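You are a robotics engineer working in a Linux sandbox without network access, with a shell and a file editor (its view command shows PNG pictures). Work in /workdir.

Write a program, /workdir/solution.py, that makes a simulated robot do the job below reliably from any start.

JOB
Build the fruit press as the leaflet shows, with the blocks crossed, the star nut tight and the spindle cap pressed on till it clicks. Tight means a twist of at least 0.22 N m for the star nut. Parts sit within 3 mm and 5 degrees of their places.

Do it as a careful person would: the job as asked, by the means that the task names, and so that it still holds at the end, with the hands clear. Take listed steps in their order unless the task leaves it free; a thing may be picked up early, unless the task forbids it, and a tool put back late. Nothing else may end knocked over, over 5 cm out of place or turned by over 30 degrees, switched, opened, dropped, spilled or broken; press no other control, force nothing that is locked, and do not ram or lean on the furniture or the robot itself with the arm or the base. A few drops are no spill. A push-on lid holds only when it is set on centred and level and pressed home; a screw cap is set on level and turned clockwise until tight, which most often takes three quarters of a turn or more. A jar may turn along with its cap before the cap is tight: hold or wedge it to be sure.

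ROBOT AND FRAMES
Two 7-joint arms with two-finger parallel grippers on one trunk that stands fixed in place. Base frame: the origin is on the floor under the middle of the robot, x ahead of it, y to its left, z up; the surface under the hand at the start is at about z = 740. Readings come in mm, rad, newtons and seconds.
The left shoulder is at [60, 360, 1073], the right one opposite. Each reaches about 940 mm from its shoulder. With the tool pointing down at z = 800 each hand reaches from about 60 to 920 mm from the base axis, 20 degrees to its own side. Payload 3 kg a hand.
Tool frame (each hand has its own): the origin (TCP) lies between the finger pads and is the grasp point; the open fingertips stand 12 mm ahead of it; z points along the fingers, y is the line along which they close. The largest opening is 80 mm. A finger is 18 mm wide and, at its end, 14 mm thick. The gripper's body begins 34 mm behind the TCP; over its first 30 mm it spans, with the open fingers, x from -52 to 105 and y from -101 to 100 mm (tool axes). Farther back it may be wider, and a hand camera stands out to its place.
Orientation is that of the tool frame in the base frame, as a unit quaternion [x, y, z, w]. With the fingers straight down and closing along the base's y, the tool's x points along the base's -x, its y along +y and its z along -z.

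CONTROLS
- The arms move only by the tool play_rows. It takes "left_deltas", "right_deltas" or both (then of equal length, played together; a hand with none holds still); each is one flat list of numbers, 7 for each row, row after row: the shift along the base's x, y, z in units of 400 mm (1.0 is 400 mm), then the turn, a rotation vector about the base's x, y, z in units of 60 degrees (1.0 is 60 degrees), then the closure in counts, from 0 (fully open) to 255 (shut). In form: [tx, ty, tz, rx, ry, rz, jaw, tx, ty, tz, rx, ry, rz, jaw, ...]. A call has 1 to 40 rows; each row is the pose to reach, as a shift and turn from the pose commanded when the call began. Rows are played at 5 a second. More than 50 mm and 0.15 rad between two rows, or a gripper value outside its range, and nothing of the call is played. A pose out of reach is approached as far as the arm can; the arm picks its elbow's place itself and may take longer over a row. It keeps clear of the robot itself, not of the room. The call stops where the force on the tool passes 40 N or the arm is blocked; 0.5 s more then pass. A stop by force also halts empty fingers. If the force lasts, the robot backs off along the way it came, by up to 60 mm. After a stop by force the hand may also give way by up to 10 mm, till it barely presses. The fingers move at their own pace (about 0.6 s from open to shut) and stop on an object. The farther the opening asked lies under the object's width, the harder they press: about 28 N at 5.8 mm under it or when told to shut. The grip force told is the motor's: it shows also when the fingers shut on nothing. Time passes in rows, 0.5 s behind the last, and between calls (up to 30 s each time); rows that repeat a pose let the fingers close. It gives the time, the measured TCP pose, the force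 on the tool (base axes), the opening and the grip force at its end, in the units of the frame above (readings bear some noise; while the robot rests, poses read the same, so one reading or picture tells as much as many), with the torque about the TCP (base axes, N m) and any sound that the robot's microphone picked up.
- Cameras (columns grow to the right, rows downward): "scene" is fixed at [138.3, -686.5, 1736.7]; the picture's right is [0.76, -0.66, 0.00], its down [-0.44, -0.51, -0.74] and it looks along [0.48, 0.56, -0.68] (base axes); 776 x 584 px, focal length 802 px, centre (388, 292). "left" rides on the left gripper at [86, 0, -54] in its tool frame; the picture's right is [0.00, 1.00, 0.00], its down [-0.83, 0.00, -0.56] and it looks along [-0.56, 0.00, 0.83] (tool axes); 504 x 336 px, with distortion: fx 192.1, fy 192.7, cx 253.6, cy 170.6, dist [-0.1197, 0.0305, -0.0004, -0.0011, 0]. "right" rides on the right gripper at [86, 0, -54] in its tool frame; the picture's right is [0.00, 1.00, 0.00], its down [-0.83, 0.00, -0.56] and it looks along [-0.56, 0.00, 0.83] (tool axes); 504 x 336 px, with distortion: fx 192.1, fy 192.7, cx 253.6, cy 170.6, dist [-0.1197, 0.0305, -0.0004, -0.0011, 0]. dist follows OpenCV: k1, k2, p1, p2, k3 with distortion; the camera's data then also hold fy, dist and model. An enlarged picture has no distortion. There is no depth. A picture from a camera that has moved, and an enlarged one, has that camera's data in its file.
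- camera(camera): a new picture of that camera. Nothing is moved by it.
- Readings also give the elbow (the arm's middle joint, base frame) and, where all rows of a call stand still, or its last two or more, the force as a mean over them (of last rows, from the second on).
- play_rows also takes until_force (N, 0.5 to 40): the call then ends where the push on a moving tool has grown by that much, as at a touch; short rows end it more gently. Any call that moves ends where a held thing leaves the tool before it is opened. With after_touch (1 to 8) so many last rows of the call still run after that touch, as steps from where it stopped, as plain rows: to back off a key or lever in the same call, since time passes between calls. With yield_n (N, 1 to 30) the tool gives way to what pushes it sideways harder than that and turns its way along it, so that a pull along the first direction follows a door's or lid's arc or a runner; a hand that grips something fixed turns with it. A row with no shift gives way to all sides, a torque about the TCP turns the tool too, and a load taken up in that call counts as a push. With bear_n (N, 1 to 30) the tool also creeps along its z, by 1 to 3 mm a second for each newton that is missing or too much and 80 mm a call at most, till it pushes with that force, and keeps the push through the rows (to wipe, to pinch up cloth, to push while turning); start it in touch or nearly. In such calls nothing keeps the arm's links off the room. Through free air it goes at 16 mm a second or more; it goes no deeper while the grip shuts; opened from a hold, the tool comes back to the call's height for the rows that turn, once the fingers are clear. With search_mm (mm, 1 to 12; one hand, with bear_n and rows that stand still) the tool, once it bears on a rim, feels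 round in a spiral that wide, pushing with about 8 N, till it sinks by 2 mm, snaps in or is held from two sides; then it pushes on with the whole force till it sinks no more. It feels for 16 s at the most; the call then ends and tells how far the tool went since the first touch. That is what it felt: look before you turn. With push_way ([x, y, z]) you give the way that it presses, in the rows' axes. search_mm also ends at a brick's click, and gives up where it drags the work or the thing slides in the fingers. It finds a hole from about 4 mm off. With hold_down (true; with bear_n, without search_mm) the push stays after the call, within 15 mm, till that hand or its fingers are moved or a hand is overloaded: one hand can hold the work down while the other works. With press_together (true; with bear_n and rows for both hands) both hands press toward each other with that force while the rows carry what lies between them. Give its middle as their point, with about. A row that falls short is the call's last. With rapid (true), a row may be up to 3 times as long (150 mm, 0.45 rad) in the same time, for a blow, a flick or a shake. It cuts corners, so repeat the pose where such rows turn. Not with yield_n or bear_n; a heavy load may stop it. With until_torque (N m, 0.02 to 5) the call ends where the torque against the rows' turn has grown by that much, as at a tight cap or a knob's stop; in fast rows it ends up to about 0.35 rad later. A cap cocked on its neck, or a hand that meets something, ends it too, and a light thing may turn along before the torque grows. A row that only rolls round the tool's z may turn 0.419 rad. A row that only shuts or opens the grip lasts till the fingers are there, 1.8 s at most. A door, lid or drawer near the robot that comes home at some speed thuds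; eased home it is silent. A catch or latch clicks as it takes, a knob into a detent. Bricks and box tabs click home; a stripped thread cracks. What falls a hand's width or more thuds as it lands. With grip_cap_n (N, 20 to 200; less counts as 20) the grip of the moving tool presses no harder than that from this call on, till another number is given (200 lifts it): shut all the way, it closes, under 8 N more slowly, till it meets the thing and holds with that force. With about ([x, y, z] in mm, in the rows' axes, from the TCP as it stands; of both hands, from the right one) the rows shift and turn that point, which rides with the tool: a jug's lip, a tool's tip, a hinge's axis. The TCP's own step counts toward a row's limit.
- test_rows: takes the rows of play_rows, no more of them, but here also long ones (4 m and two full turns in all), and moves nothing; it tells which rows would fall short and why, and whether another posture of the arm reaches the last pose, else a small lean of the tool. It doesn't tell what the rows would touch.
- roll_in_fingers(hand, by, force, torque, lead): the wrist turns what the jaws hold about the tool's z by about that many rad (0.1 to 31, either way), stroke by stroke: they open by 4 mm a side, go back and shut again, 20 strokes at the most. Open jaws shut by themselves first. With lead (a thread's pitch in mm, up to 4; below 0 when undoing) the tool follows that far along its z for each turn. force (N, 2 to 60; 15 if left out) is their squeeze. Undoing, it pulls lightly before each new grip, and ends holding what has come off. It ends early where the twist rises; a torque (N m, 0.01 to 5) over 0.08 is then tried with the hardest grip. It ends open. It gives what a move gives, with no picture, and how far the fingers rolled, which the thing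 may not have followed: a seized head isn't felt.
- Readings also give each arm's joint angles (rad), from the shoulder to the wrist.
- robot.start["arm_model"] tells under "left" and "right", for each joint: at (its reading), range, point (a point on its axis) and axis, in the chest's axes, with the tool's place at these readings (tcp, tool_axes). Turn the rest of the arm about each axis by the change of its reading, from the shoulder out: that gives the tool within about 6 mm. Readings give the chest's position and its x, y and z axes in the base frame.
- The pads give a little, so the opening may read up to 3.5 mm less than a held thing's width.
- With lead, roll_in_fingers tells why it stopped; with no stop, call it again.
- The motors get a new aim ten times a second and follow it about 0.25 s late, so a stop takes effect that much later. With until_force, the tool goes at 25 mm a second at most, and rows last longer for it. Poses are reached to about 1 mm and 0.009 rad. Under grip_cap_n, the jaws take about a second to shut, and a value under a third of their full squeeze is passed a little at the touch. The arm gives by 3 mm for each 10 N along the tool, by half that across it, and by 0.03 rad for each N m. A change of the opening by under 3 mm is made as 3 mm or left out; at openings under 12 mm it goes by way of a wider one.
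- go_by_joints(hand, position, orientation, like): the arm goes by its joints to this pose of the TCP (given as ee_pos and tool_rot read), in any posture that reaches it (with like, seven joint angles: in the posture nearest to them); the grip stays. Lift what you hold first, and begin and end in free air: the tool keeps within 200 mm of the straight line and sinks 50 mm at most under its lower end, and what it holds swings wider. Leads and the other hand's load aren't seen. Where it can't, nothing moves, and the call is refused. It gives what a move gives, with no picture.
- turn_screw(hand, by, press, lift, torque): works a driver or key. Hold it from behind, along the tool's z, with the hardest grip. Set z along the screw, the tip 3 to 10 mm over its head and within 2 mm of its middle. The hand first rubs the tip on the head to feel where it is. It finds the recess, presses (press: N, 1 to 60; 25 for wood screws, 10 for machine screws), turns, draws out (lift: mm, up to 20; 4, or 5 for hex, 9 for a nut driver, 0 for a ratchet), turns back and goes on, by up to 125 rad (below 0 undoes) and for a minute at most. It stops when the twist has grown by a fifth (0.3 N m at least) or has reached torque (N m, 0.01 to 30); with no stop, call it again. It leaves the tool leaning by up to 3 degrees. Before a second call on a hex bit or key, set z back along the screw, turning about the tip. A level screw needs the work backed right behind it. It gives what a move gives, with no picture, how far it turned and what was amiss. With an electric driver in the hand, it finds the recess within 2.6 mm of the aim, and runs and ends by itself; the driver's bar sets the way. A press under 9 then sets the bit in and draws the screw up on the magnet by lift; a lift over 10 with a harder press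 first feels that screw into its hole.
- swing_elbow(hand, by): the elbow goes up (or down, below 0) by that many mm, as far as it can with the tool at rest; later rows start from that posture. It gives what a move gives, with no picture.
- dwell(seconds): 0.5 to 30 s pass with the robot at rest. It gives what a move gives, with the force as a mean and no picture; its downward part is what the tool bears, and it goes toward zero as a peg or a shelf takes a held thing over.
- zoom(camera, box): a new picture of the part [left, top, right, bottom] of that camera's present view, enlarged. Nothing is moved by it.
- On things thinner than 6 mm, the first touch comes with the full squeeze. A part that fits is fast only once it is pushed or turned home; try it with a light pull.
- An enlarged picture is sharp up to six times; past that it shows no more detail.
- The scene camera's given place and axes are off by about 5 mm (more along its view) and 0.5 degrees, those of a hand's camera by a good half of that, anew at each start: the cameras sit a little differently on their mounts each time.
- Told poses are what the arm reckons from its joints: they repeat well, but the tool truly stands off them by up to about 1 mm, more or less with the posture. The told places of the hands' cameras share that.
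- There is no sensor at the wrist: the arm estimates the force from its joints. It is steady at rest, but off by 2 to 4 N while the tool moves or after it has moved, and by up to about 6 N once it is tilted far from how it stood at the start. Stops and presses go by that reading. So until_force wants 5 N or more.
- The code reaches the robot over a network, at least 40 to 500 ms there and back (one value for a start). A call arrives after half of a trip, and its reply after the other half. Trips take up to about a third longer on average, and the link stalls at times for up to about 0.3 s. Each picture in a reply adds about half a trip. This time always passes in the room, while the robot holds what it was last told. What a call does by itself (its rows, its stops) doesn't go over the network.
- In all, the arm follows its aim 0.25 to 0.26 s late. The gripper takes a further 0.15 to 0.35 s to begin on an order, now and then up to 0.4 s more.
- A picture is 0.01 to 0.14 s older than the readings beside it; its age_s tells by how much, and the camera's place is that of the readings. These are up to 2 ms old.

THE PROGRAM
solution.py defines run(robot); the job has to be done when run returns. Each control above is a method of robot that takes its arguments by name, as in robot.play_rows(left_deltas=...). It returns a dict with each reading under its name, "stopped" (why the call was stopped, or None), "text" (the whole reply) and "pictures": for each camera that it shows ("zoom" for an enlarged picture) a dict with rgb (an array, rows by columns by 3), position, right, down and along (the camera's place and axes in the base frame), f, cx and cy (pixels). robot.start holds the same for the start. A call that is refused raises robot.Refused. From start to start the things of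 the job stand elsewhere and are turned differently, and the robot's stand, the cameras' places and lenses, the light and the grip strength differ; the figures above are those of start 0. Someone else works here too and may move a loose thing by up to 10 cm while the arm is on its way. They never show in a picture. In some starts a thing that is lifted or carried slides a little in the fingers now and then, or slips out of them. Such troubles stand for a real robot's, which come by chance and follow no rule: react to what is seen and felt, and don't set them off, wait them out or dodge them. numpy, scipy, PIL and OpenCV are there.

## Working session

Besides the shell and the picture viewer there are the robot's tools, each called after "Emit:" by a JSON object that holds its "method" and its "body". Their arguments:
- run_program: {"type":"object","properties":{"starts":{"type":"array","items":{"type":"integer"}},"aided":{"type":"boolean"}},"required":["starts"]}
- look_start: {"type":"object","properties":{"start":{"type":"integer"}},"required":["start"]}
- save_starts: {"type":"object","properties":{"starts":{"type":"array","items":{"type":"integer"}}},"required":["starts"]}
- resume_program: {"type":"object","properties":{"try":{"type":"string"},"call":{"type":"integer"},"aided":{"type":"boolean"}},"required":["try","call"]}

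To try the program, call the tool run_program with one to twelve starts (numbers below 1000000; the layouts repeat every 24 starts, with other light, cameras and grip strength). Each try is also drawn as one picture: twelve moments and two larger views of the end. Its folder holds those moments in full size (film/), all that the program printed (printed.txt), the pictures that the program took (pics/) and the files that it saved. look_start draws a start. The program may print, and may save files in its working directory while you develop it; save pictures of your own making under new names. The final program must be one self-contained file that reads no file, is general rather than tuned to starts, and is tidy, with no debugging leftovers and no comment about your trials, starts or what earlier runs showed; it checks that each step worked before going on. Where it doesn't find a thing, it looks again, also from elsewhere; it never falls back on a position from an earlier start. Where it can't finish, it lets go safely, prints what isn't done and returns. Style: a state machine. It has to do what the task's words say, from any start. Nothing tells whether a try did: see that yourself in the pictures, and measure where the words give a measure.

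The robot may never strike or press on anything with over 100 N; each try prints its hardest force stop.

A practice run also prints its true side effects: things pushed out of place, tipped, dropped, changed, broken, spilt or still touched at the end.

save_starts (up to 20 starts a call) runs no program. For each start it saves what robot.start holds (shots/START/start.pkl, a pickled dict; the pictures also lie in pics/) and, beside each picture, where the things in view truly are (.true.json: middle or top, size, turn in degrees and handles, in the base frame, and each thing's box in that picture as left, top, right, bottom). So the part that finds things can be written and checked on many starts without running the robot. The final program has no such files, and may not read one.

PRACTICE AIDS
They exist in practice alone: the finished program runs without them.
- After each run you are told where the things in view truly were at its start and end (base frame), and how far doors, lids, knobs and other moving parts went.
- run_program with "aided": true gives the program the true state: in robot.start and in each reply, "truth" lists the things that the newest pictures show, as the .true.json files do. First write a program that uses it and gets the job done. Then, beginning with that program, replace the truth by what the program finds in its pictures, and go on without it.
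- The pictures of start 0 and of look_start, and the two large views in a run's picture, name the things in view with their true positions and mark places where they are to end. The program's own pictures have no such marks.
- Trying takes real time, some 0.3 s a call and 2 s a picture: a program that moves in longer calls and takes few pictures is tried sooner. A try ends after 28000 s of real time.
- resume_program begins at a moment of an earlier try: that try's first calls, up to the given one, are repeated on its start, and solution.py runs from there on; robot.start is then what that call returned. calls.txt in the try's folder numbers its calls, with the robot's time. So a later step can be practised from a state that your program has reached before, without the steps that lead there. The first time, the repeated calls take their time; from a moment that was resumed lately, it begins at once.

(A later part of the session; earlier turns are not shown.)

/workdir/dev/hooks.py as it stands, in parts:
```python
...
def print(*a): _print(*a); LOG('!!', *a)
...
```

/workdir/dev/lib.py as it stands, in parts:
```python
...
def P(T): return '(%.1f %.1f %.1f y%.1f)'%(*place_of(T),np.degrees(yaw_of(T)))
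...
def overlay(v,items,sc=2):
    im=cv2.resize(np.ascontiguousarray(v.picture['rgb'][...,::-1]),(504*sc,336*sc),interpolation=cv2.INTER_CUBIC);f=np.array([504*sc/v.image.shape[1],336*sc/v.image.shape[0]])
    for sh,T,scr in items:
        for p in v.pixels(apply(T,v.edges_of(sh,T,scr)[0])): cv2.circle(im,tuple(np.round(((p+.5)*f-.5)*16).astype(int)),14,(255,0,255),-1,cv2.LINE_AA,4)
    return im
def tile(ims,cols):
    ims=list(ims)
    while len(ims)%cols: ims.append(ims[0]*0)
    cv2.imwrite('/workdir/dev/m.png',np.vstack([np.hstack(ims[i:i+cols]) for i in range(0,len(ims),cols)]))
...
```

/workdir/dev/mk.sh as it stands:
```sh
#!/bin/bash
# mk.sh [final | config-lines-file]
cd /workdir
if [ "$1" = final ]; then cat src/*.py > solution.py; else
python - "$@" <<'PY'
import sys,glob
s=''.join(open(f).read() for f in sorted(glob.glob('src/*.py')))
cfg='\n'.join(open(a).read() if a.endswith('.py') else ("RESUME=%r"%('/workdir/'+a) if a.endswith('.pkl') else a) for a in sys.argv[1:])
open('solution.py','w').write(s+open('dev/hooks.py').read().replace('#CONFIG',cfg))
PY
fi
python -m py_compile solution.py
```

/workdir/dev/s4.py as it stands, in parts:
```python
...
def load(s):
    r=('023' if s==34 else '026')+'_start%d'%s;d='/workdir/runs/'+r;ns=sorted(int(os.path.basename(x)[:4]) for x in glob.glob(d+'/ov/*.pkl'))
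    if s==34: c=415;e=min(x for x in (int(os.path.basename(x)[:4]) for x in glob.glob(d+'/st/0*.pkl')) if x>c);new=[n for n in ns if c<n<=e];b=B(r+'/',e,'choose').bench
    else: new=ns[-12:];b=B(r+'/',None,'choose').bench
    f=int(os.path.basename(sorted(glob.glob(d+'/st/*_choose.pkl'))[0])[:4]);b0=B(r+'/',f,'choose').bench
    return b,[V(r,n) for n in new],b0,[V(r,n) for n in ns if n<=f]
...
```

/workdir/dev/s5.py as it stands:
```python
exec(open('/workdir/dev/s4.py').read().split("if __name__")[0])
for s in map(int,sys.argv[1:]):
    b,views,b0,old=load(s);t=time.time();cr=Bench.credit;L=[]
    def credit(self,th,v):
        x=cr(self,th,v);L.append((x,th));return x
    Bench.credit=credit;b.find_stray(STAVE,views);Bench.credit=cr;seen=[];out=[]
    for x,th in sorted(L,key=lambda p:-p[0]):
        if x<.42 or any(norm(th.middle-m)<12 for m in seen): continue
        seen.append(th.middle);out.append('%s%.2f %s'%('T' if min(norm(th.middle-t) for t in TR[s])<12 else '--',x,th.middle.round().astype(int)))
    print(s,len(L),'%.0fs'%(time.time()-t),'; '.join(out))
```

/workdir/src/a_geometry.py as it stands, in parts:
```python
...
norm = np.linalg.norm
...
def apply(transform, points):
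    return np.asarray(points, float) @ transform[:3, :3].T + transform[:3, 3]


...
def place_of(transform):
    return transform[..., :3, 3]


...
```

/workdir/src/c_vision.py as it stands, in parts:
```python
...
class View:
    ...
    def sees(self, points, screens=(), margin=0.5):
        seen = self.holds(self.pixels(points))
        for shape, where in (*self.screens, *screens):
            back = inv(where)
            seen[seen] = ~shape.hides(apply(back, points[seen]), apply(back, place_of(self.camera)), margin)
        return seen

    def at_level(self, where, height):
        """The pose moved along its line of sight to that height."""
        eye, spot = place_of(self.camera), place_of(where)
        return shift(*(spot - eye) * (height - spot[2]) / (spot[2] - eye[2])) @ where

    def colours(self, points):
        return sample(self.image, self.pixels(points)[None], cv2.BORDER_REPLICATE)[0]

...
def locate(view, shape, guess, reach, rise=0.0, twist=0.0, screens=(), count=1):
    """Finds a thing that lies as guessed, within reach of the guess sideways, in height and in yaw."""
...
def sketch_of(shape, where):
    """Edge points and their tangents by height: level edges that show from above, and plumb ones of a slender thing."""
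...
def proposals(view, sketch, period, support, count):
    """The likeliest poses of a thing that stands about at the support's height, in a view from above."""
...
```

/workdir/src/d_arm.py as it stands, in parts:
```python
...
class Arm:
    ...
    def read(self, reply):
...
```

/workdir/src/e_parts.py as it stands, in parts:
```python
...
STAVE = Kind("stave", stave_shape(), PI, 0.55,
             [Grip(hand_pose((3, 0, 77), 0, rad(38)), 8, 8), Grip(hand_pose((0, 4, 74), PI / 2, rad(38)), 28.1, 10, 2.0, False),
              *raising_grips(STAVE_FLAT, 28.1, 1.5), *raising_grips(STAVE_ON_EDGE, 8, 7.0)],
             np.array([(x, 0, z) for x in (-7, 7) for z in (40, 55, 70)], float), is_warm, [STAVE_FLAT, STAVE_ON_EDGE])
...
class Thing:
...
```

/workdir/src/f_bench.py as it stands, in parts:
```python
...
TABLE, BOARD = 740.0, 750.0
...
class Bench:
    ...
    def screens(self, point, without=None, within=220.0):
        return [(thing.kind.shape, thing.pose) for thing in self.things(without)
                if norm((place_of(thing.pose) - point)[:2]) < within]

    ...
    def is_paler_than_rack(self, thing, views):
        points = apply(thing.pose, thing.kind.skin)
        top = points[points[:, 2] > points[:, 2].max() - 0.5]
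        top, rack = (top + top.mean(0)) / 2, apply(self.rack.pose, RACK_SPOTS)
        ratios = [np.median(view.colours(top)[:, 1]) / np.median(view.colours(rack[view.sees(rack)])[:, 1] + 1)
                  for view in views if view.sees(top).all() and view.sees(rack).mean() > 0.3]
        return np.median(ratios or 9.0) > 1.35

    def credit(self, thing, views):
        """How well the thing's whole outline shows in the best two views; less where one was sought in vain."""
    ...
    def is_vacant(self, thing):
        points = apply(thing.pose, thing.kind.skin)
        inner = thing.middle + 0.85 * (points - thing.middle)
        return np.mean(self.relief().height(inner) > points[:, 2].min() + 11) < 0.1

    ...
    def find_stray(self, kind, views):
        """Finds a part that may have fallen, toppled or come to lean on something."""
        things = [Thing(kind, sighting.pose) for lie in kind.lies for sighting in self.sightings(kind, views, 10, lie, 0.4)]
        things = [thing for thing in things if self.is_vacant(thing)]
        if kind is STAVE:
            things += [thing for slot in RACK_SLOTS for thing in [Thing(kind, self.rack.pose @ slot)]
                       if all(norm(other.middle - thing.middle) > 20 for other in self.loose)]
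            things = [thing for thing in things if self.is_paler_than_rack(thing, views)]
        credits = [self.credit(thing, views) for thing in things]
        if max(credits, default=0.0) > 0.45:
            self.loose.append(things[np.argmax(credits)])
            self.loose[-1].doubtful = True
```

```bash
cd /workdir; export OMP_NUM_THREADS=1 OPENBLAS_NUM_THREADS=1; cat > dev/s6.py <<'E'
exec(open('/workdir/dev/s4.py').read().split("if __name__")[0])
b,views,b0,old=load(34);T=np.array((861,192,740.))
lie=STAVE.lies[0];sk=sketch_of(STAVE.shape,lie.pose)
ims=[]
for v in [views[i] for i in (0,1,4,5)]:
    pr=proposals(v,sk,lie.period,TABLE+5,30)
    d=[norm((place_of(p)-T)[:2]) for p in pr]
    spot=pr[int(np.argmin(d))]
    guess=v.at_level(spot,TABLE+2);scr=b.screens(place_of(spot))
    s=locate(v,STAVE.shape,guess,4,8,.08,scr)
    th=Thing(STAVE,v.at_level(s.pose,TABLE+2))
    print(P(spot),P(s.pose),s.score,s.closure,s.count,v.sees(apply(guess,STAVE.shape.points),scr).mean(),STAVE.tint(v.colours(apply(s.pose,STAVE.spots))),v.colours(apply(s.pose,STAVE.spots)).mean(0),b.is_vacant(th),b.is_paler_than_rack(th,views),b.credit(th,views))
    ims.append(overlay(v,[(STAVE.shape,s.pose,scr)]))
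tile(ims,2)
E
python dev/s6.py
```

```text
(861.1 192.5 745.0 y12.9) (862.9 188.3 737.8 y-5.6) 0.863013698630137 0.2962962962962963 146 1.0 True [88.17 63.46 34.82] True True 0.8564821299798187
(858.8 191.6 745.0 y-0.0) (861.7 192.2 739.8 y-5.2) 0.8166666666666667 0.2962962962962963 120 1.0 True [155.55 123.01  75.44] True True 0.8458104413420283
(859.2 193.8 745.0 y12.9) (860.9 189.2 730.3 y-4.7) 0.8582677165354331 0.48148148148148145 127 1.0 True [82.2  58.62 31.55] True False 0.6506617319980211
(841.3 179.9 745.0 y154.3) (843.0 183.1 754.1 y159.3) 0.577922077922078 0.14814814814814814 154 1.0 True [104.41  92.87  69.68] True True 0.34861917042768104
```

View /workdir/dev/m.png

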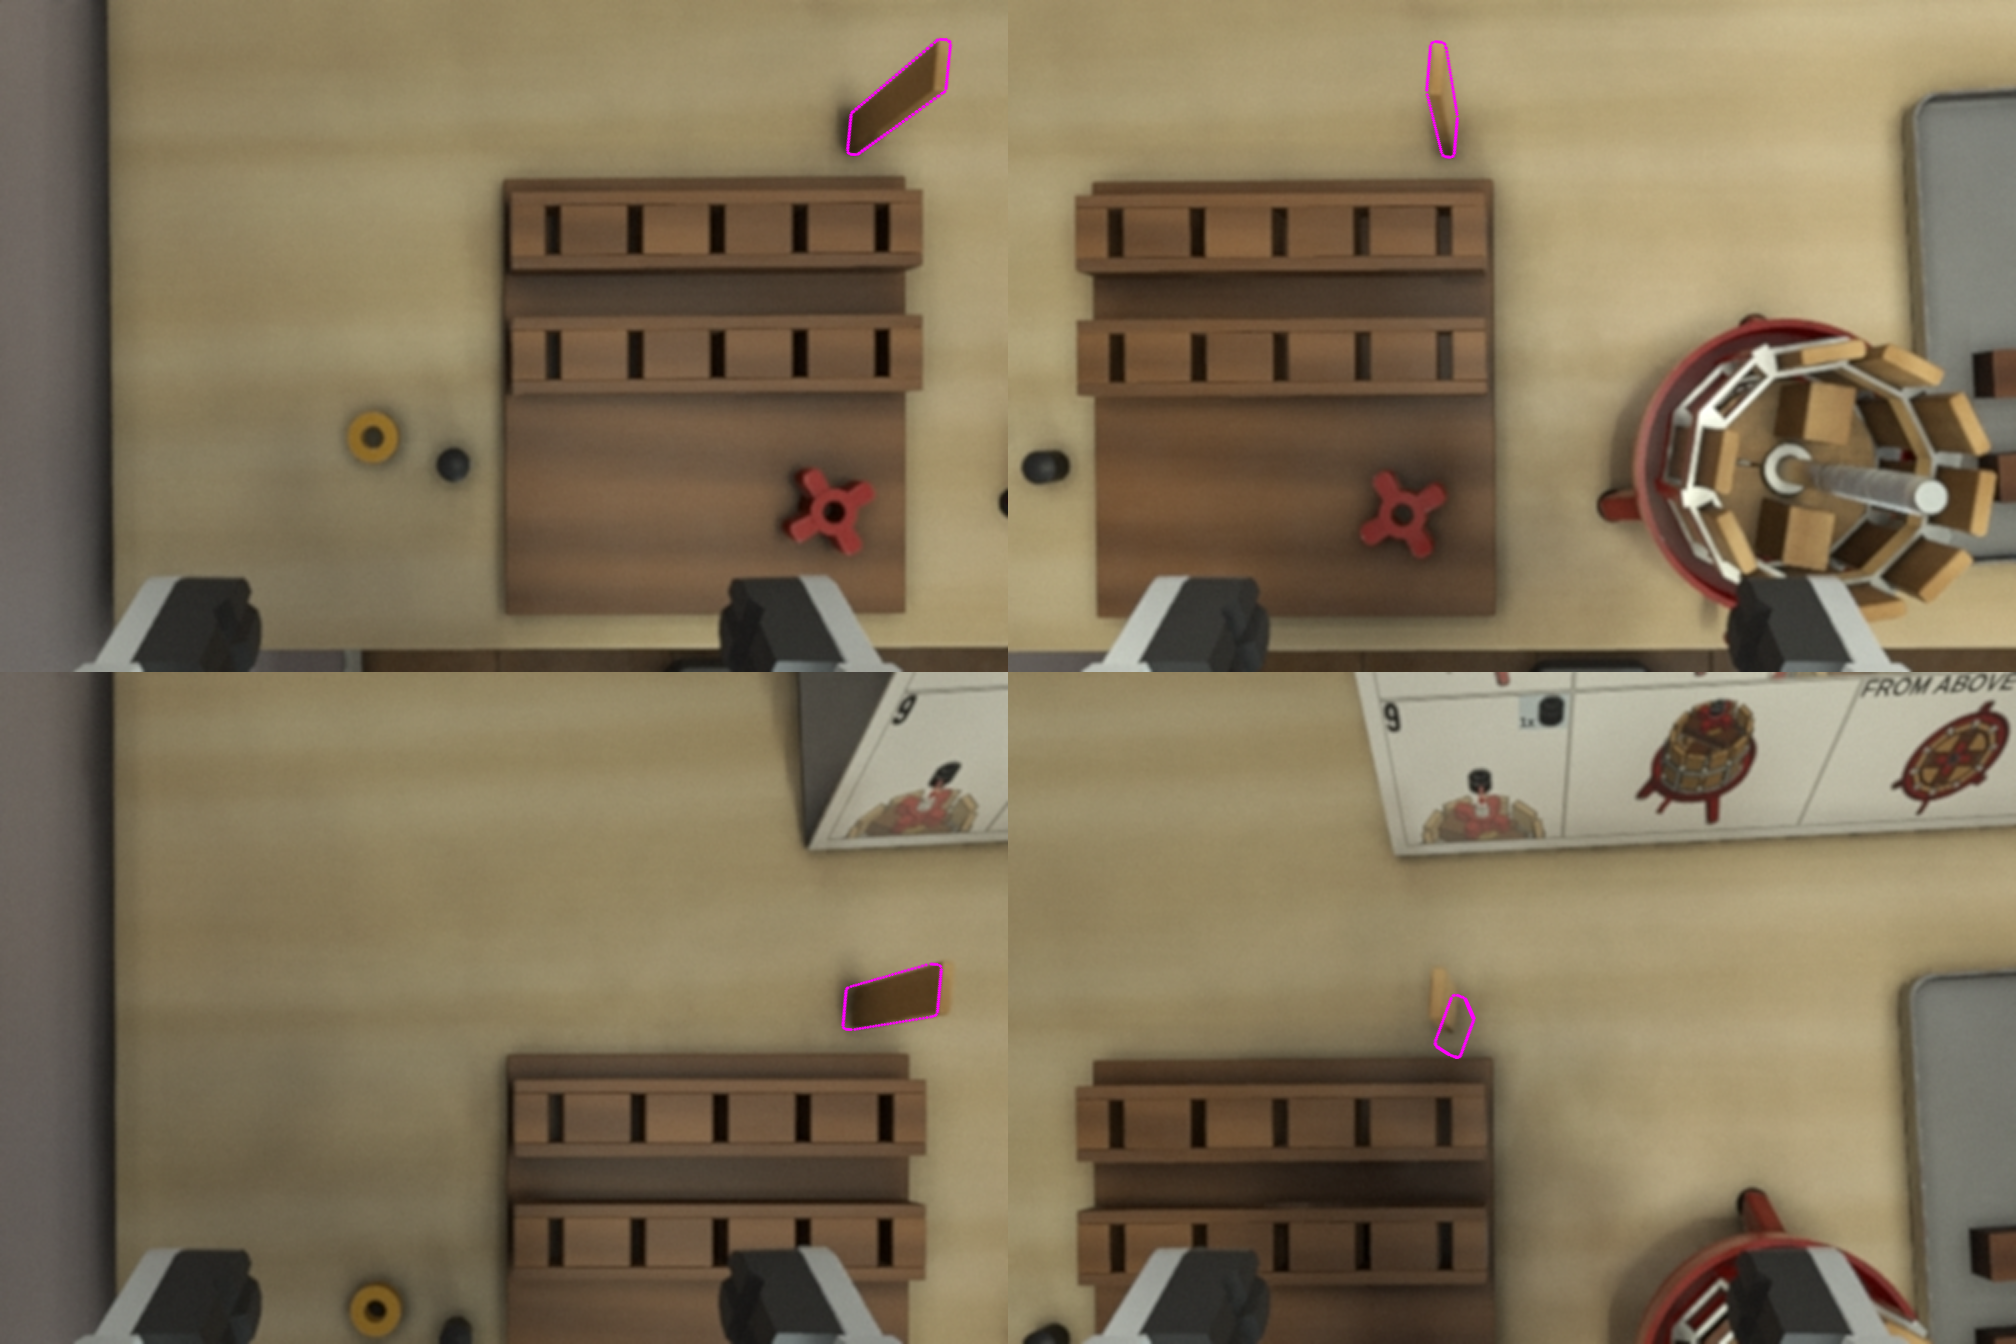

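```bash
cd /workdir; export OMP_NUM_THREADS=1 OPENBLAS_NUM_THREADS=1; sed -i 's/self.sightings(kind, views, 10, lie, 0.4)/self.sightings(kind, views, 24, lie, 0.4)/' src/f_bench.py; python dev/s5.py 34 & python dev/s5.py 26; wait; cat dev/p1.py
```

```text
26 285 83s T0.87 [653 167 754]; T0.85 [755   8 746]; T0.82 [647 282 754]; T0.68 [722  70 746]; T0.65 [654  95 746]; --0.64 [833 162 764]; T0.63 [660  67 746]; T0.61 [580 171 754]; T0.54 [762   2 756]; T0.53 [745   1 756]; --0.46 [969 169 782]; --0.46 [577 178 764]; --0.45 [ 977 -642  782]; --0.44 [728  90 756]; --0.44 [762  15 756]; --0.43 [ 584 -384  756]; --0.43 [657 178 764]; --0.42 [ 717 -149  782]
34 288 87s T0.86 [861 191 782]; --0.55 [ 968 -580  782]; --0.52 [ 640 -192  764]; --0.48 [ 606 -158  746]; --0.46 [ 692 -111  756]; --0.46 [ 584 -176  756]; --0.45 [ 801 -104  756]; --0.45 [ 639 -165  764]; --0.45 [ 586 -188  756]; --0.45 [ 756 -105  756]; --0.45 [ 819 -103  756]; --0.45 [ 758 -107  782]; --0.45 [781 155 774]; --0.45 [ 586 -220  756]; --0.45 [ 593 -332  756]; --0.44 [ 669 -112  782]; --0.44 [ 587 -193  782]; --0.44 [ 589 -248  756]; --0.44 [ 589 -229  782]; --0.44 [ 805 -628  756]; --0.43 [ 821 -102  782]; --0.43 [711 158 782]; --0.43 [ 591 -285  756]; --0.43 [ 690 -393  756]; --0.43 [ 593 -259  756]; --0.43 [679 158 756]; --0.42 [ 592 -288  782]; --0.42 [832 168 790]; --0.42 [ 844 -102  782]; --0.42 [ 688 -111  782]
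exec(open('/workdir/dev/lib.py').read())
import copy
def sim(b,name):
    arms=list(b.arms.values());b=b.bench;pl=Planner(b,arms);t=time.time()
    goal=pl.frame_place();print('START',name,P(b.frame.pose),P(goal),'%.1fs'%(time.time()-t),[(k.name,b.lacking(k)) for k in (DRAIN,HALF_PLATE,BLOCK,WASHER,NUT,CAP) if b.lacking(k)]);out=[]
    for _ in range(30):
        if len(b.built)==len(STEPS): break
        t=time.time()
        try: j=pl.arranging_job(goal) or pl.next_job()
        except Trouble as e: out.append("!!"+str(e));break
        if j is None: out.append("!!NONE");break
        g=(j.thing.kind.grips+[j.grip]).index(j.grip)
        out.append('%s%s%d:%.1f'%(j.thing.kind.name[:2] if j.thing.kind is not STAVE else '',j.arm.side[0].upper(),g,j.cost)+('' if j.step else '->'+P(j.target))+('[%.0fs]'%(time.time()-t) if time.time()-t>2 else ''))
        if j.step: b.loose.remove(j.thing);b.built[j.step]=Fitted(j.thing.kind,b.frame,shift(z=-11*(j.step is NUT_STEP))@j.target)
        else: j.thing.pose=j.target
    print('  ',' '.join(out))
for r in sys.argv[1:]:
    for d in sorted(glob.glob('/workdir/runs/'+r+'*')):
        f=sorted(glob.glob(d+'/st/*_choose.pkl'))[0];n=os.path.basename(d)
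        sim(B(n+'/',int(os.path.basename(f)[:4]),'choose'),n)
```

```bash
cd /workdir; export OMP_NUM_THREADS=1 OPENBLAS_NUM_THREADS=1; sed -i 's/if max(credits, default=0.0) > 0.45:/if max(credits, default=0.0) > 0.5:/' src/f_bench.py; (python dev/p1.py 023_start2 > /tmp/a.txt &  python dev/p1.py 023_start3 > /tmp/b.txt; wait); cat /tmp/a.txt /tmp/b.txt | cut -c1-330; dev/mk.sh
```

```text
START 023_start24 (746.5 89.3 742.0 y-82.8) (626.5 82.3 742.0 y-82.8) 0.1s []
   frL2:1.7->(626.5 82.3 742.0 y-82.8) drR0:0.8 haR0:2.1 haR12:2.7->(640.0 -220.0 742.0 y60.0) haL0:2.1 L0:0.8 L0:0.8 L0:0.8 L0:0.8 L0:0.8 L0:0.9 L0:0.9 L0:0.9 L0:0.9 L0:1.5 blR0:1.1 blR0:1.0 waL2:0.0 stL6:1.6->(640.0 360.0 750.0 y180.0) stL2:0.0 spL2:0.3
START 023_start25 (741.6 119.4 742.0 y-65.8) (631.6 112.4 742.0 y-65.8) 0.1s []
   frL2:0.8->(631.6 112.4 742.0 y-65.8) drR0:0.8 haR0:2.2 haR12:2.9->(660.0 -220.0 742.0 y60.0) haL0:2.4 L0:0.8 L0:0.8 L0:0.8 L0:0.8 L0:0.8 L0:0.8 L0:0.9 L0:0.9 L0:1.1 L0:2.0 blR0:1.1 blR0:0.4 waL2:0.0 stL5:1.0->(640.0 380.0 750.0 y-150.0) stL2:0.0 spL3:1.2
START 023_start26 (745.9 -21.4 742.0 y-101.4) (625.9 -35.4 742.0 y-101.4) 0.1s []
   frR2:1.2->(625.9 -35.4 742.0 y-101.4) drR0:0.8 haR0:2.0 haR12:2.6->(660.0 -380.0 742.0 y-150.0) haR0:2.1 R0:0.8 L0:0.8 L0:0.8 L0:0.8 L0:0.8 L0:0.8 L0:0.9 L0:0.9 L0:0.9 L0:1.8 blR0:1.1 blR0:0.4 waL4:0.6 stL2:0.0 spL2:0.3
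START 023_start27 (733.8 -53.7 742.0 y-91.5) (623.8 -32.7 742.0 y-91.5) 0.1s []
   waL2:0.6->(640.0 180.0 750.0 y-135.0) frL2:2.0->(623.8 -32.7 742.0 y-91.5) drR0:0.8 haR0:2.1 haR12:2.6->(660.0 -380.0 742.0 y-150.0) haR0:2.1 L0:0.8 L0:0.8 L0:0.8 L0:0.8 L0:0.8 L0:0.9 L0:0.9 L0:0.9 L0:1.4 L0:3.4 blR0:1.1 blR0:0.4 waL2:0.0 stL3:0.4 spR2:0.3
START 023_start28 (731.0 107.0 742.0 y-92.1) (631.0 65.0 742.0 y-92.1) 0.1s []
   frL2:1.7->(631.0 65.0 742.0 y-92.1) drR0:0.8 haR0:2.1 haR12:3.1->(660.0 -240.0 742.0 y-150.0) haR0:2.6 L0:0.8 L0:0.8 L0:0.8 L0:0.8 L0:0.8 L0:0.9 L0:0.9 L0:1.4 L0:1.6 L0:2.1 blR0:1.1 blR0:1.1 waL3:1.1 stL2:0.0 spL3:0.8
START 023_start29 (748.8 -30.4 742.0 y-94.4) (628.8 -37.4 742.0 y-94.4) 0.1s []
   frR2:1.4->(628.8 -37.4 742.0 y-94.4) drR0:0.8 haR0:2.0 haR12:2.6->(660.0 -380.0 742.0 y-150.0) haR0:2.1 L0:0.8 L0:0.8 L0:0.8 L0:0.8 L0:0.8 L0:0.9 L0:0.9 L0:0.9 L0:1.4 L0:2.8 blR0:1.1 blR0:0.3 waL2:0.0 stL2:0.0 spL2:0.3
START 023_start30 (756.7 177.8 742.0 y-74.5) (646.7 156.8 742.0 y-74.5) 0.1s []
   spL2:0.7->(660.0 500.0 750.0 y-150.0)[3s] frL2:1.6->(646.7 156.8 742.0 y-74.5) drR0:0.8 haR0:2.7 haR12:2.6->(660.0 -160.0 742.0 y90.0) haL0:2.1 L0:0.8 L0:0.8 L0:0.8 L0:0.8 L0:0.8 L0:0.9 L0:0.9 L0:0.9 L0:1.1 L0:3.0 blR0:0.8 blR0:0.7 waL2:0.0 stL2:0.0 spL2:0.3
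START 023_start31 (738.9 59.5 742.0 y-90.1) (628.9 59.5 742.0 y-90.1) 0.1s []
   frL2:2.2->(628.9 59.5 742.0 y-90.1) drR0:0.8 haR0:2.1 haR12:3.0->(660.0 -260.0 742.0 y-150.0) haR0:2.5 L0:0.8 L0:0.8 L0:0.8 L0:0.8 L0:0.8 L0:0.8 L0:0.9 L0:0.9 L0:1.1 L0:1.7 blR0:1.1 blR0:0.9 waL2:0.0 stL5:2.9->(660.0 280.0 750.0 y-150.0) stL2:0.0 spL2:0.3
START 023_start32 (754.7 51.0 742.0 y-77.3) (634.7 51.0 742.0 y-77.3) 0.1s []
   frL2:1.4->(634.7 51.0 742.0 y-77.3) drR0:0.8 haR0:2.1 haR12:3.2->(660.0 -280.0 742.0 y-150.0) haR0:2.7 L0:0.8 L0:0.8 L0:0.8 L0:0.8 L0:0.9 L0:0.9 L0:0.9 L0:0.9 L0:2.2 L0:1.8->(620.0 280.0 750.0 y-150.0) R0:1.0 blR0:0.8 blR0:0.4 waL2:0.0 stL3:0.5 spL3:1.1
START 023_start33 (732.2 -43.9 742.0 y-92.0) (622.2 -36.9 742.0 y-92.0) 0.1s []
   spL1:0.8->(640.0 180.0 750.0 y-30.0)[3s] frR2:2.2->(622.2 -36.9 742.0 y-92.0) drR0:0.8 haR0:2.0 haR12:2.6->(660.0 -380.0 742.0 y-150.0) haR0:2.1 L0:0.8 L0:0.8 L0:0.8 L0:0.8 L0:0.8 L0:0.9 L0:0.9 L0:0.9 L0:1.5 L0:1.4->(640.0 260.0 750.0 y-150.0) R0:0.9 blR0:0.8 blR0:0.3 waL3:0.7 stL6:4.2->(640.0 240.0 750.0 y-120.0) stL2:0.0 sp
START 023_start34 (748.7 16.1 742.0 y-96.7) (618.7 9.1 742.0 y-96.7) 0.1s []
   stL2:0.6->(620.0 220.0 750.0 y-150.0) frR2:2.0->(618.7 9.1 742.0 y-96.7) drR0:0.8 haR0:2.0 haR12:2.6->(660.0 -320.0 742.0 y-150.0) haR0:2.1 L0:0.8 L0:0.8 L0:0.8 L0:0.8 L0:0.8 L0:0.8 L0:0.9 L0:1.3 L0:2.0 L0:2.1 blR0:1.1 blR0:0.4 waL2:0.0 stL2:0.0 spL2:0.3
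START 023_start35 (749.6 43.2 742.0 y-95.7) (629.6 22.2 742.0 y-95.7) 0.1s []
   frR2:1.7->(629.6 22.2 742.0 y-95.7) drR0:0.8 haR0:2.3 haR12:2.6->(680.0 -280.0 742.0 y-150.0) haR0:2.1 L0:0.8 L0:0.8 L0:0.8 L0:0.8 L0:0.8 L0:0.8 L0:0.9 L0:1.4 L0:1.9 L0:2.1 blR0:1.2 blR0:0.5 waL3:0.1 stL5:1.4->(620.0 320.0 750.0 y-150.0) stL2:0.0 spL2:0.3
```

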